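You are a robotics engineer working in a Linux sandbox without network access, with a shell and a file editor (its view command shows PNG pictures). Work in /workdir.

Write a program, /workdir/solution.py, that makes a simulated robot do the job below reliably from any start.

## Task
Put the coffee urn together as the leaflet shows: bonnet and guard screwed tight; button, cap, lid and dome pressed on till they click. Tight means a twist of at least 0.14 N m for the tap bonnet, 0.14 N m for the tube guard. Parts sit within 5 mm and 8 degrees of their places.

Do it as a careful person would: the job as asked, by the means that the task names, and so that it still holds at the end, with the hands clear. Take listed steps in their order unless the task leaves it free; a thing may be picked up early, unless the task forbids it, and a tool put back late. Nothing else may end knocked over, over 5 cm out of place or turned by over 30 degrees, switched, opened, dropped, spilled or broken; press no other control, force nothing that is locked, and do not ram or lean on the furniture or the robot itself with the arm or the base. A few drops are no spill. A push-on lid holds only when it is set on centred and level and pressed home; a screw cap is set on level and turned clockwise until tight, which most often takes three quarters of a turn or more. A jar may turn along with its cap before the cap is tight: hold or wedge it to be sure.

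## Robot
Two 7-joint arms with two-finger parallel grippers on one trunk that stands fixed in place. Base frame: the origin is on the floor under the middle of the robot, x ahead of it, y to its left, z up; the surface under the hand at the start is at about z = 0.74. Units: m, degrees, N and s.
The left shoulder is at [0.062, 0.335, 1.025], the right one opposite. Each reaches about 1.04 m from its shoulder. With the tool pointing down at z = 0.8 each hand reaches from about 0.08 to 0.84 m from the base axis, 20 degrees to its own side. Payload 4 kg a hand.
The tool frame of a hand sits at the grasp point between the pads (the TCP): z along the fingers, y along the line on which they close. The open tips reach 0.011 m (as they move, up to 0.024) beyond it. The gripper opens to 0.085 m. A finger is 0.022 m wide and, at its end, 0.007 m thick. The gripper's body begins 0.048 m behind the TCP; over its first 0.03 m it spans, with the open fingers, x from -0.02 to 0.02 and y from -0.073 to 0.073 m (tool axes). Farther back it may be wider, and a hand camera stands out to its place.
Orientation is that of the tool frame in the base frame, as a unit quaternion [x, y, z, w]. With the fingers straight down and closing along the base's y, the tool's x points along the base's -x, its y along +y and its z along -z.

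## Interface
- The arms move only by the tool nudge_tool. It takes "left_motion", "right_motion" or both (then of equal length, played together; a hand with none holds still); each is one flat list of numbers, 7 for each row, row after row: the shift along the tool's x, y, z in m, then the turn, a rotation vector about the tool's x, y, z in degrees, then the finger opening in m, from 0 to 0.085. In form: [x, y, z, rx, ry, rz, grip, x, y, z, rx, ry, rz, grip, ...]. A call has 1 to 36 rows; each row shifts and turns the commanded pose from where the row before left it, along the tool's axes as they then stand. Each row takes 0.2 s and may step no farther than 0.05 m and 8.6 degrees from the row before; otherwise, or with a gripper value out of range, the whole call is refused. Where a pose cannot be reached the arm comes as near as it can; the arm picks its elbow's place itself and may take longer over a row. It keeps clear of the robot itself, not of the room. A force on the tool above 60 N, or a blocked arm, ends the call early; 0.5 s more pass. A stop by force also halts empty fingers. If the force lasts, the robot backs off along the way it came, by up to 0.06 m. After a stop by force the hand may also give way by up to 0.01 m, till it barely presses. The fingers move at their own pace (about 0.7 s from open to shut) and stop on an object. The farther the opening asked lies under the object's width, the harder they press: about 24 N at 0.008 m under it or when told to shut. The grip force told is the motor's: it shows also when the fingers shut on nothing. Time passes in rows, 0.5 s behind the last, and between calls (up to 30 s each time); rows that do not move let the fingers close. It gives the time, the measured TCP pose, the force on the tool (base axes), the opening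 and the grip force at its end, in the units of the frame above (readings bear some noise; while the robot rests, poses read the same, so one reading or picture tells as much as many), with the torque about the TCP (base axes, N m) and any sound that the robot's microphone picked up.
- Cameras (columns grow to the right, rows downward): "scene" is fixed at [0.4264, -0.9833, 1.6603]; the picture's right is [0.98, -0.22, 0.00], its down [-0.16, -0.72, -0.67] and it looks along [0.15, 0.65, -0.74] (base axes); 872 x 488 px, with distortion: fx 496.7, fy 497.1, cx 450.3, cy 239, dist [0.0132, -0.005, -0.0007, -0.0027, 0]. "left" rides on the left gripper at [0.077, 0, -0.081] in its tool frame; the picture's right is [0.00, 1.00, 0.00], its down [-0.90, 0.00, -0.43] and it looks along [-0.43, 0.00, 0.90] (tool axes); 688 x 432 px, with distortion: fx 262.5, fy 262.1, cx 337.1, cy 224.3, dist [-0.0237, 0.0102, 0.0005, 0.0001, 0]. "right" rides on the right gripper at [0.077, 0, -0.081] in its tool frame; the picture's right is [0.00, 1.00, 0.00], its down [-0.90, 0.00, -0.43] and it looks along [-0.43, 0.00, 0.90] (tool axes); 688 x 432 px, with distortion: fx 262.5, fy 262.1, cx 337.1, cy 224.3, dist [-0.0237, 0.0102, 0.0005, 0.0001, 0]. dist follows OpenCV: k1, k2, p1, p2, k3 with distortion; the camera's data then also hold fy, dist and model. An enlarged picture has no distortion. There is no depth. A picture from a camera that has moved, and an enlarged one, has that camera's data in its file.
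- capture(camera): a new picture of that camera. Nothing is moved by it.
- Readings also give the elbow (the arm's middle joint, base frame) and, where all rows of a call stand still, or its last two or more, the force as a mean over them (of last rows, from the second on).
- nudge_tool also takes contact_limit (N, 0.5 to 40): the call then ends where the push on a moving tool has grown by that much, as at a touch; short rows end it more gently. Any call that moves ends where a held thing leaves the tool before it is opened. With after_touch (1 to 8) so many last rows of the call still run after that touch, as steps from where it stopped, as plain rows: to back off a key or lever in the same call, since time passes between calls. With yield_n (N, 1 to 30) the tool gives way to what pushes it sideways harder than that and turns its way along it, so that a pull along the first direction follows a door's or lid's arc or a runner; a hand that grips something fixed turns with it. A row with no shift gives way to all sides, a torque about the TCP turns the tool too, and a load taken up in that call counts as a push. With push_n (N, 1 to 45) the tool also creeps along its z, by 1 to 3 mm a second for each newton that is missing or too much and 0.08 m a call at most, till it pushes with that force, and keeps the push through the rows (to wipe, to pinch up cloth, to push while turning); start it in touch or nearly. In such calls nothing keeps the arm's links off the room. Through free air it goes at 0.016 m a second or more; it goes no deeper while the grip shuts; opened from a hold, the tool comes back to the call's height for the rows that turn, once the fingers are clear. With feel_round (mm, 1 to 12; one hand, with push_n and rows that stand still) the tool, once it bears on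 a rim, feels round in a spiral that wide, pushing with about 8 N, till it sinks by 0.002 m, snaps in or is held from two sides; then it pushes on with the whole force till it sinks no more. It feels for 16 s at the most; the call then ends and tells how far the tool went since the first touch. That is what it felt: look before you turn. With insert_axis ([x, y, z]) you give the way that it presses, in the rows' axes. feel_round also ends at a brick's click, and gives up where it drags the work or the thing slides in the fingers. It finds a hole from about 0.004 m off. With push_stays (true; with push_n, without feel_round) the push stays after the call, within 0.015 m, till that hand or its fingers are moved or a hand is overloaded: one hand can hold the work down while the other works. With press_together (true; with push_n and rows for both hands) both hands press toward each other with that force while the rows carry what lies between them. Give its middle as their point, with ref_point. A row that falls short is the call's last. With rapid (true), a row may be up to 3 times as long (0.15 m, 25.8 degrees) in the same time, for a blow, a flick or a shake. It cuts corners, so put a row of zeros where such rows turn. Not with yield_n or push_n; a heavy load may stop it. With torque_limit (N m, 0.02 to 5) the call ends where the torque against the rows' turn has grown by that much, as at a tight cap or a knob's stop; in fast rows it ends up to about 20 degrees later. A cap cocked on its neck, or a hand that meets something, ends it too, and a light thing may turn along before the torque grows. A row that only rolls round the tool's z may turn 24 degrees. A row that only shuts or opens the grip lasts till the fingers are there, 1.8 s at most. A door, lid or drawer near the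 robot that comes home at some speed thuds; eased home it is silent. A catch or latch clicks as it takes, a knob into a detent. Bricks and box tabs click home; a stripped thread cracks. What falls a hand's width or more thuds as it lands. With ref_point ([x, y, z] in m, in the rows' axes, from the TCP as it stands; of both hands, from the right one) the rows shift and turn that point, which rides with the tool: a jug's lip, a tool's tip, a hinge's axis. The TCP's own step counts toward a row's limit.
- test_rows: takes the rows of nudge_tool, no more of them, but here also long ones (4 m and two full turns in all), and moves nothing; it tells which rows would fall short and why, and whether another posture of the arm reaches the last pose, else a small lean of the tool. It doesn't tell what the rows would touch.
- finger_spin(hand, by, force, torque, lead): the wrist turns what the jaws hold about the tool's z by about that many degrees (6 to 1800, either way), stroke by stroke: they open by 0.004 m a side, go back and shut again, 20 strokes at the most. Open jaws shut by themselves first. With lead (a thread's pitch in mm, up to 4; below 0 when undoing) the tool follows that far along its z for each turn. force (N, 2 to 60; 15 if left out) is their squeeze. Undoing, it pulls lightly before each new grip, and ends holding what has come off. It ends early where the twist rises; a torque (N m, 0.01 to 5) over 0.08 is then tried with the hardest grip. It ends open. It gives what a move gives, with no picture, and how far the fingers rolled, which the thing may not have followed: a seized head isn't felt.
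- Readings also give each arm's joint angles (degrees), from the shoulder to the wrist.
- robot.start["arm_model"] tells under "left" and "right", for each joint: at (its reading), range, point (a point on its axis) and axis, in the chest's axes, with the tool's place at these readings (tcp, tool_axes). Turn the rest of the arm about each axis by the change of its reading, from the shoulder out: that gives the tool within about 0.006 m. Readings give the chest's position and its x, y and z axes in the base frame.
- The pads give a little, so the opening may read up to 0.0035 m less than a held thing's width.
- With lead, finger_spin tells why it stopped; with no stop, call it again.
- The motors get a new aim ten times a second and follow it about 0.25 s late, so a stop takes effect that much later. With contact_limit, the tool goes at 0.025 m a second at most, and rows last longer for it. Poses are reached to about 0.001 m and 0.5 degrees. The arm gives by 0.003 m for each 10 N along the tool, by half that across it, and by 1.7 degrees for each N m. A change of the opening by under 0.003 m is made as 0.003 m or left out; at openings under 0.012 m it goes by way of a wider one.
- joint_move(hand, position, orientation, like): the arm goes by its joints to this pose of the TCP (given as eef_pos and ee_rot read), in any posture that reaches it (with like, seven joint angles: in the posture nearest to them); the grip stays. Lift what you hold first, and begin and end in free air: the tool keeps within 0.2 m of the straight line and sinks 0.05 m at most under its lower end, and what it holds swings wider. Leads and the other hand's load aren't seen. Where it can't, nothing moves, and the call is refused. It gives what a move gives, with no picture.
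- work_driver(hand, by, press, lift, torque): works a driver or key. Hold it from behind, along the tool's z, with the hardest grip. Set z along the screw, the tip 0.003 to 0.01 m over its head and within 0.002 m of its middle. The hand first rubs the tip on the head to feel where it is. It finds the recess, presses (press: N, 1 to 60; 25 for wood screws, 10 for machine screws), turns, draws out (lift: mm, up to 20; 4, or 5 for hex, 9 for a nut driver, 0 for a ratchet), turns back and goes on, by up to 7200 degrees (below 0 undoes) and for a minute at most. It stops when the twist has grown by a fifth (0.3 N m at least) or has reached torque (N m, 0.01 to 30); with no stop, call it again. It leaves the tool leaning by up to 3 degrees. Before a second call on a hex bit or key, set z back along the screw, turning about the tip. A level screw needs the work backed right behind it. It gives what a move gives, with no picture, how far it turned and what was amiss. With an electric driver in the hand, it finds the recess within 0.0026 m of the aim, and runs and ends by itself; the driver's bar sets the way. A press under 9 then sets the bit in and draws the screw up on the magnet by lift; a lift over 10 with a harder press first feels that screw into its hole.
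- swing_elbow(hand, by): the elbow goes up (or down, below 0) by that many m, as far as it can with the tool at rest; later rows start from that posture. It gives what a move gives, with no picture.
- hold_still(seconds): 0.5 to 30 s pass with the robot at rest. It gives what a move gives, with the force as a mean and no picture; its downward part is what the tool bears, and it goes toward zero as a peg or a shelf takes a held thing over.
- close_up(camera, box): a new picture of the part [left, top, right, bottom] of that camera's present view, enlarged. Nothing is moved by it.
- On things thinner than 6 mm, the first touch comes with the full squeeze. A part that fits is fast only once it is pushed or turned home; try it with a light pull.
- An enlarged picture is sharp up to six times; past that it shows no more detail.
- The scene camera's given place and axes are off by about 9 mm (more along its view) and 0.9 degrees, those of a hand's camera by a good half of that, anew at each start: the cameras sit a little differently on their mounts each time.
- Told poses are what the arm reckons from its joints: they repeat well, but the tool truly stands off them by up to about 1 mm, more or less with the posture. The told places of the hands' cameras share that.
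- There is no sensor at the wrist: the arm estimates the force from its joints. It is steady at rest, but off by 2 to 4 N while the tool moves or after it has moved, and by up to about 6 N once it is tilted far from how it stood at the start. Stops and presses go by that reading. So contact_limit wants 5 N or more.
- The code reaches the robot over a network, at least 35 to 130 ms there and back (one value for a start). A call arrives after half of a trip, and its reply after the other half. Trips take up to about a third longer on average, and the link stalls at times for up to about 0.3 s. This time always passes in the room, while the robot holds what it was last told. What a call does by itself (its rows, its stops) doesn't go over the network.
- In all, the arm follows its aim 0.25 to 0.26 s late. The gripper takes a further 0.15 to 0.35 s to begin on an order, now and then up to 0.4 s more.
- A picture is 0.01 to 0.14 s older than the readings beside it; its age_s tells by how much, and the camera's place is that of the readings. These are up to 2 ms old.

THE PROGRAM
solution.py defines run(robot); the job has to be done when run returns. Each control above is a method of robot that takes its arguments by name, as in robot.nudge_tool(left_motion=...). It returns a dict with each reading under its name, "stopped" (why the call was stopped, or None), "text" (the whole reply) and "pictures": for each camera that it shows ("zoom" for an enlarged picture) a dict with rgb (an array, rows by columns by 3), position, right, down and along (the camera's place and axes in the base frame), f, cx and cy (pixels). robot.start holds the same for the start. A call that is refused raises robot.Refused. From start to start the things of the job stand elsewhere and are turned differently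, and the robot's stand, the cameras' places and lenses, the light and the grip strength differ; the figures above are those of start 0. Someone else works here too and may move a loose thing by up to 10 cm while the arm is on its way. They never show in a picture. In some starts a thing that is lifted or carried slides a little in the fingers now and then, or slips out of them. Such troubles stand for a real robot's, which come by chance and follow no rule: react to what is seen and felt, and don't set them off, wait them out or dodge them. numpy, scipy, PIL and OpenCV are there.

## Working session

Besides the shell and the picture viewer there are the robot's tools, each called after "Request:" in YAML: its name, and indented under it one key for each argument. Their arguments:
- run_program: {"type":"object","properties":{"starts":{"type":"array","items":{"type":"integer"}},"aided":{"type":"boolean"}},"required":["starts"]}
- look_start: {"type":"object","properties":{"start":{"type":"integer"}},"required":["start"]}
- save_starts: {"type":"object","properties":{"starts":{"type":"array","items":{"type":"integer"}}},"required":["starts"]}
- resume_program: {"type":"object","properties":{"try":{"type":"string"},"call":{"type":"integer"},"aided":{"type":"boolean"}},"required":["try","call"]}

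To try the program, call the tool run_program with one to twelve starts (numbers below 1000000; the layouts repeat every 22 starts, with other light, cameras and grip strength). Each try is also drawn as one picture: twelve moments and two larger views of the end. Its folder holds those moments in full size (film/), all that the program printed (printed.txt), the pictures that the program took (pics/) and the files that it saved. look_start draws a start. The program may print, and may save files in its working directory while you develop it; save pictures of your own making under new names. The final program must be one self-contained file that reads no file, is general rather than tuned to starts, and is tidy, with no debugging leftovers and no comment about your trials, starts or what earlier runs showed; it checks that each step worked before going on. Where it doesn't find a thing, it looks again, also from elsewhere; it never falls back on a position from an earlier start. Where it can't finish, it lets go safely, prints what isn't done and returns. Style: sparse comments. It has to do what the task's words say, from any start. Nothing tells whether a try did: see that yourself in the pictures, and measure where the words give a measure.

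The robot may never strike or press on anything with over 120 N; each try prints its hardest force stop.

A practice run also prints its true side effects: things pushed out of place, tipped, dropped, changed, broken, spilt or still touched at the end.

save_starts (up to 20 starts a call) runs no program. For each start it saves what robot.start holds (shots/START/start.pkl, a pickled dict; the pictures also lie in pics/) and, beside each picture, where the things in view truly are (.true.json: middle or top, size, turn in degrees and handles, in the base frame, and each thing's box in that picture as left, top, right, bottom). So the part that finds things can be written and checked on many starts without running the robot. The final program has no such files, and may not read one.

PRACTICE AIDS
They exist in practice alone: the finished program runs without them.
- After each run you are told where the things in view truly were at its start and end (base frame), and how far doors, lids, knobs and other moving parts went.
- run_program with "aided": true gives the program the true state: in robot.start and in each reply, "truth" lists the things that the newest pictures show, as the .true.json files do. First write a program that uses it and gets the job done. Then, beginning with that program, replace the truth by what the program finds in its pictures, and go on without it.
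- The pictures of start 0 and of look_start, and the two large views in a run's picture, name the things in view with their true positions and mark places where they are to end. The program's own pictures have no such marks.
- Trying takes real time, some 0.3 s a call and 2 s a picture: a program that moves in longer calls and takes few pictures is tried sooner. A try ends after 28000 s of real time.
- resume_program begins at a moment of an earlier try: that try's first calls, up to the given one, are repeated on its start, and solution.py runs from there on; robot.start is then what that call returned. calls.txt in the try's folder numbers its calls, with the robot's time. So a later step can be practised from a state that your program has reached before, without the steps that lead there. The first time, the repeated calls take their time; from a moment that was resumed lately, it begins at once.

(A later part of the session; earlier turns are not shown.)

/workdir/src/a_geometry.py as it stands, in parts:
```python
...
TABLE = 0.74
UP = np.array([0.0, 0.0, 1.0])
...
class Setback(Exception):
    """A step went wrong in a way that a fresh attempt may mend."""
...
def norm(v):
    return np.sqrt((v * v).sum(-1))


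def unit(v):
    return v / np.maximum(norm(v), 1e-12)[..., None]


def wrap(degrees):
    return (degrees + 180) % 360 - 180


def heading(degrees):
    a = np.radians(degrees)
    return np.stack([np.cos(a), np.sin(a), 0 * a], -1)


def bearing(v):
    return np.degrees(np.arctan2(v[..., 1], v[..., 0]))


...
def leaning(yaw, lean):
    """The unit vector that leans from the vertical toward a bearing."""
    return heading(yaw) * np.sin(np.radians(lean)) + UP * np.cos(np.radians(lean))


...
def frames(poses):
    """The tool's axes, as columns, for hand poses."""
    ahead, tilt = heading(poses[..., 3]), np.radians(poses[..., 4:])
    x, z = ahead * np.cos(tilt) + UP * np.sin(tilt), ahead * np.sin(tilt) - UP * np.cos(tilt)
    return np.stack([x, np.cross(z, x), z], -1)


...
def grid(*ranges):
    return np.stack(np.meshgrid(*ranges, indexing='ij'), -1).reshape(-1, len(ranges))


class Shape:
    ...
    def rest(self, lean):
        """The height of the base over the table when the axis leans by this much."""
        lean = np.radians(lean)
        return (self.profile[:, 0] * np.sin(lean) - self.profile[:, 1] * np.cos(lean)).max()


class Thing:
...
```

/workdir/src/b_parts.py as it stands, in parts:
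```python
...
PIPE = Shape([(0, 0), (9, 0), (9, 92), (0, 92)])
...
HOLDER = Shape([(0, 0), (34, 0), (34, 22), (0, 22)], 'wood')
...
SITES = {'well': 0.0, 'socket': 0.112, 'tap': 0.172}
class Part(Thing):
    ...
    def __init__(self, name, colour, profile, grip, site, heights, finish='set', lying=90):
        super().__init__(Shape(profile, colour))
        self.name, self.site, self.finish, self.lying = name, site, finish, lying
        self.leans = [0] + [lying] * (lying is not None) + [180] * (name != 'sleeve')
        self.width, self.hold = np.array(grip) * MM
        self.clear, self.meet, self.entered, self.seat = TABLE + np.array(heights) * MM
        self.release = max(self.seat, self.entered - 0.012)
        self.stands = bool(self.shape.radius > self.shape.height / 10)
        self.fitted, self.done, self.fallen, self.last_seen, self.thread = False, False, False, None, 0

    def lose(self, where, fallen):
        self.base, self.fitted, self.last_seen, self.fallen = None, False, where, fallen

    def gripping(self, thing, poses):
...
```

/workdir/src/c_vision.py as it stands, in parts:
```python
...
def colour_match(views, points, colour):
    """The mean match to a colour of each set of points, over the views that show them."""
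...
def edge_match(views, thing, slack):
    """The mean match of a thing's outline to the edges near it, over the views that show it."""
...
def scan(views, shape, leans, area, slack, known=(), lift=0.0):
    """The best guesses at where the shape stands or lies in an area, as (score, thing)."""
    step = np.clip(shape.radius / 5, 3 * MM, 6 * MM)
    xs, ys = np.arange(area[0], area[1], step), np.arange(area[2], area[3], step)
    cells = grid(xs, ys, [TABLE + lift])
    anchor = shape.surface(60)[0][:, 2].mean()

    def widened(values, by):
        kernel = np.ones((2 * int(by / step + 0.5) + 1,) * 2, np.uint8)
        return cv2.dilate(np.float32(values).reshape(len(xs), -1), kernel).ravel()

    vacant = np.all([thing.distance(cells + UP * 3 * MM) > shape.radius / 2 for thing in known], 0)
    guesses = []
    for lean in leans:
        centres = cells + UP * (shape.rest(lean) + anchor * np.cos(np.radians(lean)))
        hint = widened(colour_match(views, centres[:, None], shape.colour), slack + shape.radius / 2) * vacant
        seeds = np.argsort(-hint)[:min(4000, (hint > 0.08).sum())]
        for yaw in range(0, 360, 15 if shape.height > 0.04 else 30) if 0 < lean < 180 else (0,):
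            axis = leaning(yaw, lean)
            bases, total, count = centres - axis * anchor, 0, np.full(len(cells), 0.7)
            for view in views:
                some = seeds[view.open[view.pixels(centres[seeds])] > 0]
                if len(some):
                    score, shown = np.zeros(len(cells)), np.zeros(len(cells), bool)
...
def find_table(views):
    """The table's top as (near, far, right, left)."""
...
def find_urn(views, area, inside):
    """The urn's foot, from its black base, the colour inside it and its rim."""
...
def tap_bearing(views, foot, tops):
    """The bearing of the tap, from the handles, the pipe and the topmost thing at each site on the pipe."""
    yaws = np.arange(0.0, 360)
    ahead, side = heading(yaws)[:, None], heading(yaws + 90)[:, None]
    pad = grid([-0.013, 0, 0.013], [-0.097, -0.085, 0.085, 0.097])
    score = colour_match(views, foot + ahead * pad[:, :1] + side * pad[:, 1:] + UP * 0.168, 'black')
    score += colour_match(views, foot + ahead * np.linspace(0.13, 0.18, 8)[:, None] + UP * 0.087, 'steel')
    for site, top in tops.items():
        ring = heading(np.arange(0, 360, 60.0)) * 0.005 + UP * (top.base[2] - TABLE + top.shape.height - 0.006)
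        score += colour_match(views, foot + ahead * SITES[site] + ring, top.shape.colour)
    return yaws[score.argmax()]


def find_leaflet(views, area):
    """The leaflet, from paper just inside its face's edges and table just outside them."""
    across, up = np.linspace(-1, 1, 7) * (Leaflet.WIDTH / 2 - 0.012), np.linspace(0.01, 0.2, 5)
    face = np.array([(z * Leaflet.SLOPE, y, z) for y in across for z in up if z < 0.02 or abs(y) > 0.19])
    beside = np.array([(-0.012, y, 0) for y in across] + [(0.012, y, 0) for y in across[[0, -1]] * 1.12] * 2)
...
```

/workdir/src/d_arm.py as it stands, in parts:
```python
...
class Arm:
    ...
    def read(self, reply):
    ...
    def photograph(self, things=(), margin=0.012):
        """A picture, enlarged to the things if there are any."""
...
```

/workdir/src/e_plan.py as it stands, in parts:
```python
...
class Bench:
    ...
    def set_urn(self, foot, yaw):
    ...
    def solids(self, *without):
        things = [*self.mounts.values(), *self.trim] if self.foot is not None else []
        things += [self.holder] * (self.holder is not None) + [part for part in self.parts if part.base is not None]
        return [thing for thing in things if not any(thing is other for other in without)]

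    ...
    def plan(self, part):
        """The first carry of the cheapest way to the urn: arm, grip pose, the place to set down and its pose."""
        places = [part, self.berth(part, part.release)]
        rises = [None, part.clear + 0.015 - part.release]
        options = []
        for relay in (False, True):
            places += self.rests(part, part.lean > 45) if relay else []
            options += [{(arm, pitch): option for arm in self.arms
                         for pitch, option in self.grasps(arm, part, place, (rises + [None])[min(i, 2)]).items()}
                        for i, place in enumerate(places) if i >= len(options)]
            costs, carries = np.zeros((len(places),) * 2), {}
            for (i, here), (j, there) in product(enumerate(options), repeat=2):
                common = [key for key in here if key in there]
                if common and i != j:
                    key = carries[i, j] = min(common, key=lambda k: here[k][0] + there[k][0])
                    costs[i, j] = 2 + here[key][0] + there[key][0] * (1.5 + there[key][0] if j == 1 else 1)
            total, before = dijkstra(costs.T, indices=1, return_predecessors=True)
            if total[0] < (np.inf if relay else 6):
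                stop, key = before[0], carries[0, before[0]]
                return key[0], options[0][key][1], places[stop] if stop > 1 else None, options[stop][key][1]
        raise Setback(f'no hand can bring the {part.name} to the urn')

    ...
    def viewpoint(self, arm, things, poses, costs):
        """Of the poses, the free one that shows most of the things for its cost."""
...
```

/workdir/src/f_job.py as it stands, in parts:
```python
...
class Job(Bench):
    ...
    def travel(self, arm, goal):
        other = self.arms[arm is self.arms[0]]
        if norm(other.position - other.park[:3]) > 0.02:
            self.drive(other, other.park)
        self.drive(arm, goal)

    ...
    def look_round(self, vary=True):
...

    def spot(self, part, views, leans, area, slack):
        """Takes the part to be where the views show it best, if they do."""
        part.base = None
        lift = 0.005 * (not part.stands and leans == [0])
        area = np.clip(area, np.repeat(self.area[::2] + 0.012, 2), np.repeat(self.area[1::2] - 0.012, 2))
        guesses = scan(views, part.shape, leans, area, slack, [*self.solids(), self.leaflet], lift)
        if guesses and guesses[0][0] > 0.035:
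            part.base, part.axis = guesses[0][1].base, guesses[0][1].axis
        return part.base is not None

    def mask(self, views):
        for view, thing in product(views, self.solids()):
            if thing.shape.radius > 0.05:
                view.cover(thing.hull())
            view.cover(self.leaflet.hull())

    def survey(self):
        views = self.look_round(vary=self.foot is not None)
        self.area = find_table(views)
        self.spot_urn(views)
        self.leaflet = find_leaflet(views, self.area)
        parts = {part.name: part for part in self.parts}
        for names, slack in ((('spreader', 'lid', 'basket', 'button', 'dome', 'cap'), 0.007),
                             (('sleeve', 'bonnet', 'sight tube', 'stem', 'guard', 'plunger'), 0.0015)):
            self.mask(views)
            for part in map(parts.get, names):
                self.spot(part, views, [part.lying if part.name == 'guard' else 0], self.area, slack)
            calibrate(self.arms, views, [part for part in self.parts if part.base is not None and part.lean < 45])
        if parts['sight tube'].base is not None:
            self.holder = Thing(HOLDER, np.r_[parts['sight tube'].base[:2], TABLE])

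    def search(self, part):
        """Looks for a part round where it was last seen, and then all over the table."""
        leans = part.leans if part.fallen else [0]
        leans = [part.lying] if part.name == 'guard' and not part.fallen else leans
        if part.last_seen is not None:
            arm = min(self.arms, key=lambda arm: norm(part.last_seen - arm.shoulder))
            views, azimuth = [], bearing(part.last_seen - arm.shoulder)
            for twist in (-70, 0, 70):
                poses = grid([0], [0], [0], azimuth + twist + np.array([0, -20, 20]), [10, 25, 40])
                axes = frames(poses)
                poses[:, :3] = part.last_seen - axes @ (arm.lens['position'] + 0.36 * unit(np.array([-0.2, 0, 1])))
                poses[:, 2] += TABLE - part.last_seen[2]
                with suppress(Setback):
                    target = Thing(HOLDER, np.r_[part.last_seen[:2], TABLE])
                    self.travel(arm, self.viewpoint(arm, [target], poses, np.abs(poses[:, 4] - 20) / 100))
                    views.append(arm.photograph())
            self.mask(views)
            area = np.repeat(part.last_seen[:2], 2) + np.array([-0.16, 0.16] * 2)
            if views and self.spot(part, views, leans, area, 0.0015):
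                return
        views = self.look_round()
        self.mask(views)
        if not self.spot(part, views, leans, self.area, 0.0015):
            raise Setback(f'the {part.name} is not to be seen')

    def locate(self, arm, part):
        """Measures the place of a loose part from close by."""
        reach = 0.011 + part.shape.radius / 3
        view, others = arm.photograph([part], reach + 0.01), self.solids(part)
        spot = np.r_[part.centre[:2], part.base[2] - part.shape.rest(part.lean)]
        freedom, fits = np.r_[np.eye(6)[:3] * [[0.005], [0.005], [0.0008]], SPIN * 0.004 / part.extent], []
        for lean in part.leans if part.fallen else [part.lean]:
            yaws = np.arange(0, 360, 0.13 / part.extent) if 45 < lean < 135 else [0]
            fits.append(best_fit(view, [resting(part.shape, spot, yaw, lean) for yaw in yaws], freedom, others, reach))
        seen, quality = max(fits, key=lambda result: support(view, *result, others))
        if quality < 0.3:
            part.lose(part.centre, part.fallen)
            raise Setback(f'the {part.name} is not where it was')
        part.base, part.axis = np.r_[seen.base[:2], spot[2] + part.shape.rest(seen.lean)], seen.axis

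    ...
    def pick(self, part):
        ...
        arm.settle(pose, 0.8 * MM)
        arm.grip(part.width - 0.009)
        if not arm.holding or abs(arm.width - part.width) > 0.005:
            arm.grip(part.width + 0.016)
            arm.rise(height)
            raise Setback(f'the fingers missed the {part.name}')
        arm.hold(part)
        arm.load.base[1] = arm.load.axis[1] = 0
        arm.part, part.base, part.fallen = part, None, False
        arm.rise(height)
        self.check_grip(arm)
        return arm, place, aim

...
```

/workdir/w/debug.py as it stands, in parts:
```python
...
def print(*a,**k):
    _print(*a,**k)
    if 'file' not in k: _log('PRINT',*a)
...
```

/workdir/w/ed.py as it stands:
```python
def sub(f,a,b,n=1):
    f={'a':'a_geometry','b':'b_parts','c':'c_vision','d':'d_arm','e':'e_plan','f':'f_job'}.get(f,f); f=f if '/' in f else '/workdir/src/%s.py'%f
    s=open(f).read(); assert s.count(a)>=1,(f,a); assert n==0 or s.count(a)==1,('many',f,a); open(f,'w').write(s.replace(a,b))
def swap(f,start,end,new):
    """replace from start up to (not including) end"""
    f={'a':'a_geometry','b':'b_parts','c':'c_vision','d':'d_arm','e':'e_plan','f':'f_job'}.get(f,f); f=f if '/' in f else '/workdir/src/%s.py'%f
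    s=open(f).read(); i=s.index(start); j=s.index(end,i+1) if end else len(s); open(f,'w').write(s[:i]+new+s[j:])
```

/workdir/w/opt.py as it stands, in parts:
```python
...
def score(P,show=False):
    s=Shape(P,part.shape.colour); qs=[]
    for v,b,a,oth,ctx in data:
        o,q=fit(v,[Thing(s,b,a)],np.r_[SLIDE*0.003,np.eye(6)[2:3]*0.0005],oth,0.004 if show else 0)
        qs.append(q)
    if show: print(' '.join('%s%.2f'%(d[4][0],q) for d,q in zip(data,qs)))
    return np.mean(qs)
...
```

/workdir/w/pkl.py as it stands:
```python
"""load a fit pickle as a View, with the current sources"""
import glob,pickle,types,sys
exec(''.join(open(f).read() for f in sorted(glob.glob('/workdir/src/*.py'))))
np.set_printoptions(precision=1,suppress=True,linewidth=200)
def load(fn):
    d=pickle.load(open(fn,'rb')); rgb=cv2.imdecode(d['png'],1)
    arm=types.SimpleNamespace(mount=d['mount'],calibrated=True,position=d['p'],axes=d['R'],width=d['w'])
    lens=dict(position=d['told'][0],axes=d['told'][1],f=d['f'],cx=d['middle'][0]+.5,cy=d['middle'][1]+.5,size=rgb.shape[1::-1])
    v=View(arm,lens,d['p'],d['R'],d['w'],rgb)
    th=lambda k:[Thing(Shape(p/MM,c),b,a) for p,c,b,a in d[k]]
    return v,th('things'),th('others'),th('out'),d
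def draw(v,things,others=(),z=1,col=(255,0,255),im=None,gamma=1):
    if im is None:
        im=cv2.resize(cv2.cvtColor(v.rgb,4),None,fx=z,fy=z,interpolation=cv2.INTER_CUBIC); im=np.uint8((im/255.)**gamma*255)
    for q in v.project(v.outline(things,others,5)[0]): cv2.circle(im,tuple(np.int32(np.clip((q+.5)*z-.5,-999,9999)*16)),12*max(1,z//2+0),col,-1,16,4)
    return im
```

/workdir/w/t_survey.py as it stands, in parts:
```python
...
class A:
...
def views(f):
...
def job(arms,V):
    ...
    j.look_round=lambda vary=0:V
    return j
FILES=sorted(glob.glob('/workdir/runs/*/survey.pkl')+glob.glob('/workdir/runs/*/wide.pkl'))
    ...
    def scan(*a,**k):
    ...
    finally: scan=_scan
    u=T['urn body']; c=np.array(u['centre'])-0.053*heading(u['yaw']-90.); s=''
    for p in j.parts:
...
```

```bash
cd /workdir && cat > w/t_tap.py <<'E'
__name__='x'; exec(open('/workdir/w/t_survey.py').read())
for f in FILES:
    if not any(a in f for a in sys.argv[1:]): continue
    arms,V,T=views(f)
    if not T: continue
    j=job(arms,V); j.area=find_table(V); foot=find_urn(V,j.area,'black'); u=T['urn body']; true=u['yaw']-90.
    yaws=np.arange(0.0,360); ahead, side = heading(yaws)[:, None], heading(yaws + 90)[:, None]
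    pad = grid([-0.013, 0, 0.013], [-0.097, -0.085, 0.085, 0.097])
    a=colour_match(V, foot + ahead * pad[:, :1] + side * pad[:, 1:] + UP * 0.168, 'black')
    b=colour_match(V, foot + ahead * np.linspace(0.13, 0.18, 8)[:, None] + UP * 0.087, 'steel')
    ring=heading(np.arange(0, 360, 60.0)) * 0.005
    c=colour_match(V, foot + ahead * 0.112 + ring+UP*0.102, 'gold'); d=colour_match(V, foot + ahead * 0.172 + ring+UP*0.098, 'steel')
    t0=time.time(); e=[]
    for y in range(0,360,4):
        j.set_urn(foot,y); e.append([edge_match(V,t,0.009) for t in (j.mounts['tap'],j.mounts['socket'],j.trim[0])])
    e=np.repeat(e,4,0); near=np.abs(wrap(yaws-true))<8; far=np.abs(wrap(yaws-true))>20; s=a+b+c+d
    i=np.argmax(s*near); k=np.argmax(s*far); n=s*e.mean(1)
    print(f.split('/')[3],'true',*['%.2f'%x[i] for x in (a,b,c,d)],e[i]*100,'false',*['%.2f'%x[k] for x in (a,b,c,d)],e[k]*100,'| old %.2f new %.2f err %.0f'%(s[k]/s[i],(n*far).max()/(n*near).max(),wrap(yaws[n.argmax()]-true)),'t%.0f'%(time.time()-t0))
E
(python3 w/t_tap.py 011_ > /tmp/a.txt & python3 w/t_tap.py 021_ > /tmp/b.txt; wait); cat /tmp/a.txt /tmp/b.txt
```

```text
011_start0 true 0.85 0.72 0.39 0.59 [52.  33.  24.7] false 0.70 0.26 0.00 0.37 [10.3  9.2  4.4] | old 0.52 new 0.12 err 0 t1
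011_start1 true 0.88 0.75 0.60 0.64 [53.4 41.4 39.3] false 0.43 0.69 0.03 0.89 [20.2  6.8  5.6] | old 0.71 new 0.17 err 1 t1
011_start13 true 0.81 0.57 0.35 0.61 [45.2 34.8 23.1] false 0.64 0.49 0.01 0.79 [16.9 10.2  1.5] | old 0.83 new 0.23 err -1 t1
011_start14 true 0.90 0.74 0.66 0.48 [48.7 41.3 37.2] false 0.55 0.48 0.02 0.74 [18.2  6.1  8. ] | old 0.64 new 0.18 err 1 t1
011_start17 true 0.85 0.62 0.49 0.41 [36.4 34.8 19.7] false 0.36 0.16 0.02 0.47 [8.6 7.7 3.2] | old 0.43 new 0.14 err 2 t1
011_start19 true 0.76 0.52 0.28 0.37 [39.2 26.2 24.1] false 0.76 0.16 0.08 0.10 [ 8.1 13.5  3.1] | old 0.56 new 0.14 err 3 t1
011_start5 true 0.76 0.54 0.58 0.25 [36.4 36.2 28.5] false 0.64 0.26 0.00 0.44 [18.7  7.1  6.1] | old 0.63 new 0.20 err 2 t1
011_start9 true 0.90 0.74 0.49 0.63 [50.  40.  25.5] false 0.90 0.10 0.00 0.21 [5.  3.  5.3] | old 0.44 new 0.08 err -1 t1
021_start10 true 0.79 0.75 0.60 0.69 [43.9 31.8 24.1] false 0.67 0.06 0.00 0.19 [12.2  5.7  5. ] | old 0.32 new 0.07 err 2 t1
021_start11 true 0.90 0.72 0.55 0.63 [53.4 40.4 31.2] false 0.48 0.40 0.01 0.72 [13.6  9.2  1. ] | old 0.57 new 0.11 err 2 t1
021_start12 true 0.88 0.71 0.62 0.58 [37.  35.9 32.4] false 0.40 0.54 0.02 0.77 [15.3  6.7  4.2] | old 0.62 new 0.14 err 0 t1
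021_start14 true 0.86 0.74 0.58 0.55 [46.4 39.9 35.3] false 0.53 0.38 0.02 0.69 [13.   6.3  9.7] | old 0.59 new 0.14 err -2 t1
021_start15 true 0.89 0.53 0.34 0.39 [13.9 29.5 24.5] false 0.62 0.72 0.02 0.89 [12.3  8.8  2.2] | old 1.04 new 0.33 err 1 t1
021_start6 true 0.89 0.64 0.43 0.47 [41.  37.3 23. ] false 0.75 0.52 0.01 0.64 [11.9 10.9  1.4] | old 0.79 new 0.18 err 2 t1
021_start8 true 0.83 0.75 0.56 0.68 [48.2 39.9 31.4] false 0.80 0.13 0.01 0.18 [2.4 4.  5.2] | old 0.40 new 0.07 err 0 t1
021_start9 true 0.88 0.76 0.48 0.63 [40.7 33.6 23.8] false 0.45 0.22 0.01 0.54 [ 7.6 10.5  3.3] | old 0.44 new 0.09 err 1 t1
```

```bash
cd /workdir && python3 - <<'E'
exec(open('/workdir/w/ed.py').read())
sub('c',"""        score += colour_match(views, foot + ahead * SITES[site] + ring, top.shape.colour)
    return yaws[score.argmax()]
""","""        score += colour_match(views, foot + ahead * SITES[site] + ring, top.shape.colour)

    def edges(out):
        things = [Thing(top.shape, foot + out * SITES[site] + UP * (top.base[2] - TABLE)) for site, top in tops.items()]
        return sum(edge_match(views, thing, 0.009) for thing in [*things, Thing(PIPE, foot + out * 0.07 + UP * 0.087, out)])

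    return yaws[(score * np.repeat([edges(out) for out in heading(yaws[::4] + 1.5)], 4)).argmax()]
""")
sub('b','''        self.fitted, self.done, self.fallen, self.last_seen, self.thread = False, False, False, None, 0

    def lose(self, where, fallen):
        self.base, self.fitted, self.last_seen, self.fallen = None, False, where, fallen
''','''        self.axis = leaning(0, lying if name == 'guard' else 0)
        self.fitted = self.done = self.fallen = False
        self.last_seen, self.losses, self.thread = None, 0, 0

    def lose(self, where, fallen=False):
        self.base, self.fitted, self.last_seen, self.losses = None, False, where, self.losses + 1
        self.fallen |= fallen or self.losses > 1

    @property
    def likely_leans(self):
        return self.leans if self.fallen else [round(self.lean, 1)]
''')
sub('f','''    def spot(self, part, views, leans, area, slack):
        """Takes the part to be where the views show it best, if they do."""
        part.base = None
        lift = 0.005 * (not part.stands and leans == [0])
        area = np.clip(area, np.repeat(self.area[::2] + 0.012, 2), np.repeat(self.area[1::2] - 0.012, 2))
        guesses = scan(views, part.shape, leans, area, slack, [*self.solids(), self.leaflet], lift)
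        if guesses and guesses[0][0] > 0.035:
            part.base, part.axis = guesses[0][1].base, guesses[0][1].axis
        return part.base is not None
''','''    def spot(self, part, views, area, slack=0.0015):
        """Takes the part to be where the views show it best, if they do."""
        part.base, known = None, [*self.solids(part, self.holder), self.leaflet]
        area = np.clip(area, np.repeat(self.area[::2] + 0.012, 2), np.repeat(self.area[1::2] - 0.012, 2))
        guesses = scan(views, part.shape, part.likely_leans, area, slack, known, 0.005 * (not part.stands))
        if guesses and guesses[0][0] > 0.035:
            part.base, part.axis = guesses[0][1].base, guesses[0][1].axis
            if not part.stands and not part.lies:
                self.holder = Thing(HOLDER, np.r_[part.base[:2], TABLE])
        return part.base is not None
''')
sub('c',"    cells = grid(xs, ys, [TABLE + lift])\n","    cells = grid(xs, ys, [TABLE])\n")
sub('c',"        centres = cells + UP * (shape.rest(lean) + anchor * np.cos(np.radians(lean)))\n","        centres = cells + UP * (shape.rest(lean) + anchor * np.cos(np.radians(lean)) + lift * (lean == 0))\n")
sub('c','''    """The best guesses at where the shape stands or lies in an area, as (score, thing)."""''','''    """The best guesses at where the shape stands (raised by lift) or lies in an area, as (score, thing)."""''')
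sub('f',"self.spot(part, views, [part.lying if part.name == 'guard' else 0], self.area, slack)","self.spot(part, views, self.area, slack)")
sub('f','''        if parts['sight tube'].base is not None:
            self.holder = Thing(HOLDER, np.r_[parts['sight tube'].base[:2], TABLE])
''','')
swap('f',"    def search(self, part):","    def locate(self",'''    def look_near(self, place):
        arm, target = min(self.arms, key=lambda arm: norm(place - arm.shoulder)), np.r_[place[:2], TABLE]
        views, azimuth = [], bearing(place - arm.shoulder)
        for twist in (-70, 0, 70):
            poses = grid([0], [0], [0], azimuth + twist + np.array([0, -20, 20]), [10, 25, 40])
            poses[:, :3] = target - frames(poses) @ (arm.lens['position'] + 0.36 * unit(np.array([-0.2, 0, 1])))
            with suppress(Setback):
                self.travel(arm, self.viewpoint(arm, [Thing(HOLDER, target)], poses, np.abs(poses[:, 4] - 20) / 100))
                views.append(arm.photograph())
        return views

    def search(self, part):
        """Looks for a part round where it was last seen, and then all over the table."""
        areas = [np.repeat(part.last_seen[:2], 2) + np.array([-0.16, 0.16] * 2)] if part.losses % 3 else []
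        for area in [*areas, self.area]:
            views = self.look_round() if area is self.area else self.look_near(part.last_seen)
            self.mask(views)
            for part.fallen in sorted({part.fallen, True}) if views else ():
                if self.spot(part, views, area):
                    return
        raise Setback(f'the {part.name} is not to be seen')

''')
sub('f',"for lean in part.leans if part.fallen else [part.lean]:","for lean in part.likely_leans:")
sub('f',"            part.lose(part.centre, part.fallen)\n            raise Setback(f'the {part.name} is not where it was')\n","            part.lose(part.centre)\n            raise Setback(f'the {part.name} is not where it was')\n")
sub('f',"arm.part, part.base, part.fallen = part, None, False","arm.part, part.base, part.fallen, part.losses = part, None, False, 0")
sub('e',"        raise Setback(f'no hand can bring the {part.name} to the urn')","        part.lose(part.centre)\n        raise Setback(f'no hand can bring the {part.name} to the urn')")
E
grep -n "spot = \|lean" src/f_job.py; python3 w/t_survey.py 021_start15 011_start13; cat w/t17.py; cat w/fake.py
```

```text
67:        guesses = scan(views, part.shape, part.likely_leans, area, slack, known, 0.005 * (not part.stands))
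91:            calibrate(self.arms, views, [part for part in self.parts if part.base is not None and part.lean < 45])
119:        spot = np.r_[part.centre[:2], part.base[2] - part.shape.rest(part.lean)]
121:        for lean in part.likely_leans:
122:            yaws = np.arange(0, 360, 0.13 / part.extent) if 45 < lean < 135 else [0]
123:            fits.append(best_fit(view, [resting(part.shape, spot, yaw, lean) for yaw in yaws], freedom, others, reach))
128:        part.base, part.axis = np.r_[seen.base[:2], spot[2] + part.shape.rest(seen.lean)], seen.axis
011_start13 urn 6 -1  plung 8/0 e1| t17
021_start15 urn 4 1  sight 6/0 e1| t15
import sys; sys.path.insert(0,'/workdir/w')
from fake import *
j=world(17)
for n,done in(('bonnet',1),('guard',4)):
  for p in j.parts[:done+1]: p.base,p.axis,p.fitted=j.site(p.site,p.seat),UP,True
  part=j.parts[done]; arm=j.arms[1]; print(n)
  for tilt in range(10,61,5):
    yaws = bearing(part.base - arm.shoulder) + np.arange(90, -91, -5.)
    poses = part.gripping(part, grid([0], [0], [0], yaws, [tilt])); poses = shifted(poses, UP*3*MM)
    st=np.maximum(arm.strain(poses),arm.strain(shifted(poses,UP*.03))); g=j.clearance(arm,poses,part.width+.012,without=part)
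    print(tilt,''.join('r' if s>1 else ('x' if c<0.0012 else str(min(9,int(c*1000)))) for s,c in zip(st,g)))
"""Offline kinematic stand-in for planner tests."""
import sys,glob,pickle,time; sys.path.insert(0,'/workdir/w')
exec(''.join(open(f).read() for f in sorted(glob.glob('/workdir/src/[a-f]_*.py'))))
from lay import layout
np.set_printoptions(precision=3,suppress=True,linewidth=170)
NAMES={'plunger':'tap plunger','bonnet':'tap bonnet','button':'tap button','sight tube':'sight tube','guard':'tube guard','cap':'guard cap','stem':'pump stem','sleeve':'spacer sleeve','basket':'coffee basket','spreader':'spreader plate','lid':'urn lid','dome':'lid dome'}
class Fake:
    def __init__(s,k): s.start=pickle.load(open(f'/workdir/shots/{k}/start.pkl','rb')); s.start['text']=''
    def capture(s,camera): return s.start
def put(arm,pose): arm.pose=np.array(pose,float); arm.position=arm.pose[:3]; arm.axes=frames(arm.pose); arm.aim,arm.aim_axes=arm.pose,arm.axes
def world(k):
    j=Job(Fake(k)); T=layout(k); u=T['urn body']; yaw=u['yaw']-90.
    j.set_urn(np.array(u['centre'])-0.053*heading(yaw),yaw); j.area=np.array([0.36,1.08,-0.8,0.55]); j.leaflet=Leaflet(np.array([0.86,-0.5,TABLE]),0)
    for p in j.parts:
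        t=T.get(NAMES[p.name])
        if t is None: p.base=np.array([0.45,0.0,TABLE]); continue
        c=np.array(t['centre'])
        if t['tilt']>45: r=resting(p.shape,np.r_[c[:2],TABLE],t['yaw'],p.lying); p.base,p.axis=r.base,r.axis
        else: p.base=np.r_[c[:2],TABLE+0.005*(p.name=='sight tube')]
    j.holder=Thing(HOLDER,np.r_[j.parts[3].base[:2],TABLE])
    for a in j.arms: put(a,a.park); a.calibrated=True
    return j
def fake_go(self,pose,step=0,**k): put(self,pose); return True
Arm.go=fake_go; Arm.lift_elbow=Arm.untangle=lambda s:0; Job.check_grip=lambda s,a:0
if __name__=='__main__':
  for k in map(int,sys.argv[1:]):
    j=world(k); out=[]; t0=time.time()
    for p in j.parts:
      try:
        s=p.name[:4]
        for hop in range(5):
            arm,pose,place,aim=j.plan(p); h=j.hover_height(p,pose); arm.opening=arm.width=p.width+0.012
            j.go_look(arm,[p],shifted(pose,UP*h)); j.travel(arm,shifted(pose,UP*h)); put(arm,pose); arm.hold(p); arm.part=p; p.base=None; put(arm,shifted(pose,UP*h)); arm.opening=arm.width=p.width
            s+=' %s%.0f'%(arm.side[0].upper(),pose[4])+('/%.0f'%aim[4] if aim[4]!=pose[4] else '')
            if place:
                j.travel(arm,shifted(arm.placing(place,aim[3])[0],UP*.035)); p.base,p.axis=place.base,place.axis; arm.load=None; put(arm,shifted(arm.pose,UP*0.01)); continue
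            over=j.approach(arm,aim[3]); j.go_look(arm,j.stack(p.site),over); j.travel(arm,over)
            p.base,p.axis,p.fitted=j.site(p.site,p.seat),UP,True; arm.load=None; put(arm,shifted(over,UP*0.01)); break
        if p.finish=='screw':
            arm,sw=j.stroke(p); s+=' [%s%.0f %.0f]'%(arm.side[0].upper(),sw[0,4],sw[0,3]-sw[-1,3]); j.travel(arm,shifted(sw[0],UP*.03))
      except Setback as e:
        s+=' !!'+str(e); p.base,p.axis,p.fitted=j.site(p.site,p.seat),UP,True
        for a in j.arms: a.load=None; put(a,a.park)
      out.append(s)
    print(k,'t%.0f'%(time.time()-t0),'|'.join(out))
```

```bash
cd /workdir && wc -l src/*.py && cat src/a_geometry.py src/b_parts.py
```

```text
  266 src/a_geometry.py
   84 src/b_parts.py
  381 src/c_vision.py
  167 src/d_arm.py
  241 src/e_plan.py
  399 src/f_job.py
 1538 total
"""Puts the coffee urn together in the leaflet's order, guided by the two hand cameras.

A hand pose is [x, y, z, yaw, tilt]: yaw is the bearing of the hand's camera side, and a
positive tilt leans the fingers toward that side. Profiles and heights over the table are in mm.
"""
import re
from contextlib import suppress
from functools import cached_property, lru_cache
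from itertools import product

import cv2
import numpy as np
from scipy.sparse.csgraph import dijkstra
from scipy.spatial.transform import Rotation

MM = 0.001
TABLE = 0.74
UP = np.array([0.0, 0.0, 1.0])
GAP = 3 * MM
FINGERTIP = 0.0235
UPPER_ARM, FOREARM, WRIST = 0.4208, 0.3143, 0.3095


class Setback(Exception):
    """A step went wrong in a way that a fresh attempt may mend."""


# ---------------------------------------------------------------- geometry

def norm(v):
    return np.sqrt((v * v).sum(-1))


def unit(v):
    return v / np.maximum(norm(v), 1e-12)[..., None]


def wrap(degrees):
    return (degrees + 180) % 360 - 180


def heading(degrees):
    a = np.radians(degrees)
    return np.stack([np.cos(a), np.sin(a), 0 * a], -1)


def bearing(v):
    return np.degrees(np.arctan2(v[..., 1], v[..., 0]))


def turn(vector):
    return cv2.Rodrigues(np.asarray(vector, float))[0]


def leaning(yaw, lean):
    """The unit vector that leans from the vertical toward a bearing."""
    return heading(yaw) * np.sin(np.radians(lean)) + UP * np.cos(np.radians(lean))


def axes_along(axis):
    return turn(heading(bearing(axis) + 90) * np.arccos(np.clip(axis[2], -1, 1)))


def frames(poses):
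    """The tool's axes, as columns, for hand poses."""
    ahead, tilt = heading(poses[..., 3]), np.radians(poses[..., 4:])
    x, z = ahead * np.cos(tilt) + UP * np.sin(tilt), ahead * np.sin(tilt) - UP * np.cos(tilt)
    return np.stack([x, np.cross(z, x), z], -1)


def shifted(pose, by):
    return pose + np.r_[by, 0, 0]


def between(a, b, step, angle):
    """Evenly spaced poses after a, up to b."""
    count = int(max(norm(b[:3] - a[:3]) / step, norm(b[3:] - a[3:]) / angle)) + 1
    return a + (b - a) * (np.arange(count)[:, None] + 1) / count


def grid(*ranges):
    return np.stack(np.meshgrid(*ranges, indexing='ij'), -1).reshape(-1, len(ranges))


class Shape:
    """A solid of revolution; its (radius, height) profile runs with the material on its left."""
    CELL, PAD = 0.0005, 0.04

    def __init__(self, profile, colour='steel'):
        self.profile, self.colour = np.array(profile, float) * MM, colour
        self.radius, self.height = self.profile.max(0)
        self.sides = np.diff(self.profile, axis=0)
        self.normals = unit(self.sides)[:, ::-1] * [1, -1]
        size = np.int32(np.array([self.height + 2 * self.PAD, self.radius + self.PAD]) / self.CELL)
        outside = np.ones(size, np.uint8)
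        cv2.fillPoly(outside, [np.int32(np.round((self.profile + [0, self.PAD]) / self.CELL))], 0)
        self.field = cv2.distanceTransform(outside, cv2.DIST_L2, 5) * self.CELL

    def distance(self, points):
        rows = np.clip((points[..., 2] + self.PAD) / self.CELL + 0.5, 0, self.field.shape[0] - 1)
        columns = np.minimum(norm(points[..., :2]) / self.CELL + 0.5, self.field.shape[1] - 1)
        return self.field[rows.astype(int), columns.astype(int)]

    def surface(self, count):
        """Points spread evenly over the outer faces, with their normals."""
        share = (np.arange(12) + 0.5) / 12
        spots = (self.profile[:-1, None] + self.sides[:, None] * share[:, None]).reshape(-1, 2)
        outer = (self.normals[:, 0] > -0.5) | (self.profile[1:, 0] > 0.03)
        area = np.cumsum(spots[:, 0] * np.repeat(norm(self.sides) * outer, 12))
        chosen = np.searchsorted(area, (np.arange(count) + 0.5) / count * area[-1])
        out, normals = heading(np.arange(count) * 137.508), self.normals[chosen // 12]
        return out * spots[chosen, :1] + UP * spots[chosen, 1:], out * normals[:, :1] + UP * normals[:, 1:]

    def halo(self, gap):
        """Points just outside the convex hull, with their normals."""
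        normals = np.array([leaning(a + 11 * (b % 2), b) for a, b in grid(range(0, 360, 22), range(15, 180, 25))])
        reach = np.c_[norm(normals[:, :2]), normals[:, 2]] @ self.profile.T
        corner = self.profile[(reach + np.random.default_rng(0).uniform(0, 3 * MM, reach.shape)).argmax(1)]
        return heading(bearing(normals)) * corner[:, :1] + UP * corner[:, 1:] + normals * gap, normals

    def hides(self, points, eye):
        """Whether the solid lies between each point and the eye."""
        ray = unit(eye - points)
        rise = np.where(np.abs(ray[:, 2:]) < 1e-3, 1e-3, ray[:, 2:])
        (r, z), (dr, dz) = self.profile[:-1].T, self.sides.T
        t, dt = (z - points[:, 2:]) / rise, dz / rise
        x, y = points[:, :1] + t * ray[:, :1], points[:, 1:2] + t * ray[:, 1:2]
        dx, dy = dt * ray[:, :1], dt * ray[:, 1:2]
        a, b, c = dx * dx + dy * dy - dr * dr + 1e-18, x * dx + y * dy - r * dr, x * x + y * y - r * r
        square = b * b - a * c
        hit = False
        for sign in (-1, 1):
            u = (sign * np.sqrt(np.maximum(square, 0)) - b) / a
            hit = hit | ((square > 0) & (u >= 0) & (u <= 1) & (t + u * dt > 0))
        return hit.any(1)

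    def outline(self, eye, step):
        """Points and tangents of the creases and silhouettes that the eye sees."""
        found = []
        for (r, z), below, above in zip(self.profile[1:-1], self.normals, self.normals[1:]):
            out = heading(np.linspace(0, 360, int(np.clip(2 * np.pi * r / step, 12, 160)), endpoint=False))
            points = out * r + UP * z
            first, second = (((eye - points) * (out * n[0] + UP * n[1])).sum(1) > 0 for n in (below, above))
            keep = first != second if below @ above > 0.8 else first | second
            n = unit(below + above)
            found.append(np.c_[points, -out[:, 1], out[:, 0], out[:, 2], out * n[0] + UP * n[1]][keep])
        for (r, z), side, n in zip(self.profile, self.sides, self.normals):
            graze = (r * n[0] - (eye[2] - z) * n[1]) / (norm(eye[:2]) * n[0] + 1e-12)
            count = int(norm(side) / step)
            if n[0] > 0.2 and abs(graze) < 1 and count:
                share = (np.arange(count)[:, None] + 0.5) / count
                for out in heading(bearing(eye) + np.degrees(np.arccos(graze)) * np.array([-1, 1])):
                    along = out * side[0] + UP * side[1]
                    found.append(np.c_[out * r + UP * z + share * along,
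                                       np.tile(np.r_[unit(along), out * n[0] + UP * n[1]], (count, 1))])
        found = np.vstack(found)
        found = found[~self.hides(found[:, :3] + found[:, 6:] * 1e-4, eye)]
        return found[:, :3], found[:, 3:6]

    def rest(self, lean):
        """The height of the base over the table when the axis leans by this much."""
        lean = np.radians(lean)
        return (self.profile[:, 0] * np.sin(lean) - self.profile[:, 1] * np.cos(lean)).max()


class Thing:
    def __init__(self, shape, base=None, axis=UP):
        self.shape, self.base, self.axis = shape, base, axis

    @property
    def centre(self):
        return self.base + self.axis * self.shape.height / 2

    @property
    def extent(self):
        return np.hypot(self.shape.radius, self.shape.height / 2)

    @property
    def lean(self):
        return np.degrees(np.arccos(np.clip(self.axis[2], -1, 1)))

    @property
    def lies(self):
        return 45 < self.lean < 135

    def turned(self, pivot, spin, shift=0.0):
        return Thing(self.shape, pivot + shift + turn(spin) @ (self.base - pivot), turn(spin) @ self.axis)

    def local(self, points):
        return (points - self.base) @ axes_along(self.axis)

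    def distance(self, points):
        return self.shape.distance(self.local(points))

    def hides(self, points, eye):
        return self.shape.hides(self.local(points), self.local(eye))

    def hull(self):
        return self.base + self.shape.halo(0)[0] @ axes_along(self.axis).T

    def outline(self, eye, step):
        points, tangents = self.shape.outline(self.local(eye), step)
        axes = axes_along(self.axis)
        return self.base + points @ axes.T, tangents @ axes.T

    def copy(self):
        return Thing(self.shape, self.base.copy(), self.axis.copy())


def stance(thing, yaws):
    """How far the thing's axis leans toward each bearing."""
    return np.degrees(np.arctan2(heading(yaws) @ thing.axis, thing.axis[2]))


def resting(shape, spot, yaw, lean):
    axis = leaning(yaw, lean)
    return Thing(shape, spot - axis * [1, 1, 0] * shape.height / 2 + UP * shape.rest(lean), axis)


class Leaflet:
    """A card that leans back from its foot; ahead points from the foot to behind it."""
    WIDTH, DEPTH, HEIGHT, SLOPE = 0.42, 0.195, 0.265, 0.577

    def __init__(self, foot, yaw):
        self.foot, self.axes = foot, turn(UP * np.radians(yaw))
        self.centre, self.extent = foot + self.axes @ [self.DEPTH / 2, 0, 0.05], 0.25

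    def distance(self, points):
        ahead, side, up = np.moveaxis((points - self.foot) @ self.axes, -1, 0)
        front = (up * self.SLOPE - ahead) / np.hypot(1, self.SLOPE)
        return np.maximum.reduce([front, np.abs(side) - self.WIDTH / 2, ahead - self.DEPTH, up - self.HEIGHT])

    def hull(self):
        section = [(0, 0), (self.DEPTH, 0), (self.HEIGHT * self.SLOPE, self.HEIGHT)]
        corners = np.array([(a, side * self.WIDTH / 2, up) for a, up in section for side in (-1, 1)])
        return self.foot + corners @ self.axes.T


def hand_boxes(opening):
    """The gripper as boxes (low corner, high corner) in the tool frame."""
    inner = opening / 2 / MM
    back = np.interp(opening, [0.03, 0.05, 0.085], [0, 2, 12.5])
    wide = np.interp(opening, [0.03, 0.085], [65, 73])
    finger = [(11, inner, inner + 8, 17 - back, 23.5 - back), (11, inner, inner + 13, -15 - back, 17 - back),
              (14, inner, inner + 22, -27 - back, -15 - back)]
    for near, far in ((-27, -38), (-38, -49), (-49, -62)):
        finger.append((19, inner, min(wide, np.interp(-far + 2 * back, [25, 70], [inner + 22, wide])), far, near))
    boxes = [((-x, min(s * a, s * b), low), (x, max(s * a, s * b), high))
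             for x, a, b, low, high in finger for s in (-1, 1)]
    boxes += [((-20, -30, -62), (20, 30, -48)), ((-22, -wide, -100), (22, wide, -62)),
              ((-38, -38, -140), (38, 38, -85)), ((38, -16, -115), (98, 16, -80)),
              ((-54, -18, -118), (-38, 18, -80)), ((-46, -46, -170), (80, 46, -140)),
              ((-44, -44, -360), (44, 44, -170))]
    return np.array(boxes) * MM


@lru_cache(None)
def hand_points(opening):
    points = []
    for low, high in hand_boxes(opening):
        step = np.interp(-high[2], [0.02, 0.06, 0.17], [0.008, 0.016, 0.035])
        box = grid(*(np.linspace(a, b, int((b - a) / step) + 2) for a, b in zip(low, high)))
        points.append(box[(np.isclose(box, low) | np.isclose(box, high)).any(1)])
    return np.vstack(points)


# ---------------------------------------------------------------- the urn and its parts

BODY = Shape([(0, 0), (77, 0), (71, 55), (70, 55), (70, 202), (71, 202), (71, 205), (68, 205), (68, 68), (30.1, 68),
              (30.1, 76), (23.8, 76), (20.4, 72.5), (20.4, 68), (0, 68)])
TAP = Shape([(0, 47), (6, 47), (11.5, 68), (11.5, 104), (8.5, 104), (8.5, 78), (0, 78)])
SOCKET = Shape([(0, 72), (12.5, 72), (12.5, 96), (8, 96), (8, 108), (5.5, 108), (5.5, 96), (0, 96)], 'gold')
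PIPE = Shape([(0, 0), (9, 0), (9, 92), (0, 92)])
HANDLE = Shape([(0, 150), (26, 150), (26, 176), (0, 176)], 'black')
HOLDER = Shape([(0, 0), (34, 0), (34, 22), (0, 22)], 'wood')
PARKED_HAND = Shape([(0, 0), (75, 0), (100, 90), (100, 200), (60, 200), (60, 400), (0, 400)])
MOUNTS = {'well': BODY, 'socket': SOCKET, 'tap': TAP}
SITES = {'well': 0.0, 'socket': 0.112, 'tap': 0.172}


class Part(Thing):
    """A part to be fitted at a site of the urn.

    grip: the grip's width, and the fingertips' height on the part.
    heights: where its bottom clears the work, meets its fitting, has surely entered it, and is home.
    lying: how far its axis leans when it lies on its side, if it can.
    """

    def __init__(self, name, colour, profile, grip, site, heights, finish='set', lying=90):
        super().__init__(Shape(profile, colour))
        self.name, self.site, self.finish, self.lying = name, site, finish, lying
        self.leans = [0] + [lying] * (lying is not None) + [180] * (name != 'sleeve')
        self.width, self.hold = np.array(grip) * MM
        self.clear, self.meet, self.entered, self.seat = TABLE + np.array(heights) * MM
        self.release = max(self.seat, self.entered - 0.012)
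        self.stands = bool(self.shape.radius > self.shape.height / 10)
        self.axis = leaning(0, lying if name == 'guard' else 0)
        self.fitted = self.done = self.fallen = False
        self.last_seen, self.losses, self.thread = None, 0, 0

    def lose(self, where, fallen=False):
        self.base, self.fitted, self.last_seen, self.losses = None, False, where, self.losses + 1
        self.fallen |= fallen or self.losses > 1

    @property
    def likely_leans(self):
        return self.leans if self.fallen else [round(self.lean, 1)]

    def gripping(self, thing, poses):
        """The poses, moved to where they grip this part in the thing's place."""
        along, tilt = frames(poses)[..., 2], np.radians(poses[..., 4])
        cosine = -along @ thing.axis
        crossing = self.hold + 0.014 * np.abs(cosine) + 0.011 * np.sqrt(np.maximum(1 - cosine ** 2, 0))
        crossing = np.where(cosine > -0.15, crossing, self.shape.height - crossing)
        tips = thing.base + thing.axis * crossing[..., None] + along * 0.014
        tips[..., 2] = np.maximum(tips[..., 2], TABLE + 0.003 + 0.011 * np.abs(np.sin(tilt)))
        return np.concatenate([tips - along * FINGERTIP, poses[..., 3:]], -1)


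def parts_list():
    return [
        Part('plunger', 'steel', [(0, 0), (6.8, 0), (8, 2), (8, 20), (3.5, 20), (3.5, 48), (2.3, 50), (0, 50)],
             (7, 30), 'tap', (104, 104, 81, 78)),
        Part('bonnet', 'black', [(4.2, 15), (4.2, 9), (11.9, 9), (11.9, 0), (16.1, 0), (16.1, 15), (4.2, 15),
                                 (4.2, 14)],
             (32.6, 4), 'tap', (128, 119, 103, 95.5), 'screw'),
        Part('button', 'red', [(0, 10), (3.9, 10), (3.9, 0), (10.4, 0), (11, 0.6), (11, 10), (12, 12), (12, 16),
                               (8, 19), (0, 19)], (24, 5), 'tap', (128, 128, 126, 118), 'press'),
        Part('sight tube', 'blue', [(0, 0), (3.8, 0), (5, 1.5), (5, 84), (3.5, 85), (0, 85)],
             (10, 63), 'socket', (108, 108, 99, 96)),
        Part('guard', 'steel', [(8.5, 88), (8.5, 0), (13.2, 0), (13.2, 17), (11, 17), (11, 88), (8.5, 88), (8.5, 87)],
             (22, 70), 'socket', (181, 108, 106, 96), 'screw', 91.6),
        Part('cap', 'gold', [(0, 8), (11.5, 8), (11.5, 0), (14.5, 0), (14.6, 12.3), (11, 15.3), (0, 15.3)],
             (29.2, 3), 'socket', (184, 184, 182.5, 176), 'press'),
        Part('stem', 'steel', [(0, 0), (18.3, 0), (20, 2), (20, 6.7), (4, 15.2), (4, 49), (9, 49), (9, 53), (4, 53),
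                               (4, 125.7), (2.5, 128.5), (0, 128.5)], (8, 108), 'well', (205, 76, 71, 68), lying=97.6),
        Part('sleeve', 'gold', [(4.6, 20), (4.6, 0), (8.3, 0), (8.85, 0.6), (8.85, 19.4), (8.3, 20), (4.6, 20),
                                (4.6, 19)], (18, 8), 'well', (205, 196, 172, 121)),
        Part('basket', 'steel', [(4.5, 40), (4.5, 0), (56, 0), (58, 2), (58, 40), (56.7, 40), (56.7, 3), (8, 3),
                                 (8, 40), (4.5, 40), (4.5, 39)], (16, 22), 'well', (205, 196, 149, 141), lying=None),
        Part('spreader', 'steel', [(4.5, 19), (4.5, 0), (59, 0), (59, 3), (10, 3), (10, 19), (4.5, 19), (4.5, 18)],
             (19.3, 6.5), 'well', (205, 196, 188, 181.5), lying=None),
        Part('lid', 'steel', [(0, 8), (64, 8), (64, 0), (66.5, 0), (68, 2), (68, 7), (73, 7), (73, 10.6), (50, 20),
                              (15, 26), (15, 40), (8.2, 40), (8.2, 30), (0, 30)],
             (30, 28), 'well', (205, 205, 203.5, 198), 'press', None),
        Part('dome', 'orange', [(0, 0), (6.5, 0), (7.5, 1.5), (7.5, 8), (11.7, 8), (14, 12.3), (14, 22), (11, 28),
                                (0, 28)], (28, 11), 'well', (238, 238, 235, 228.5), 'press'),
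    ]
```

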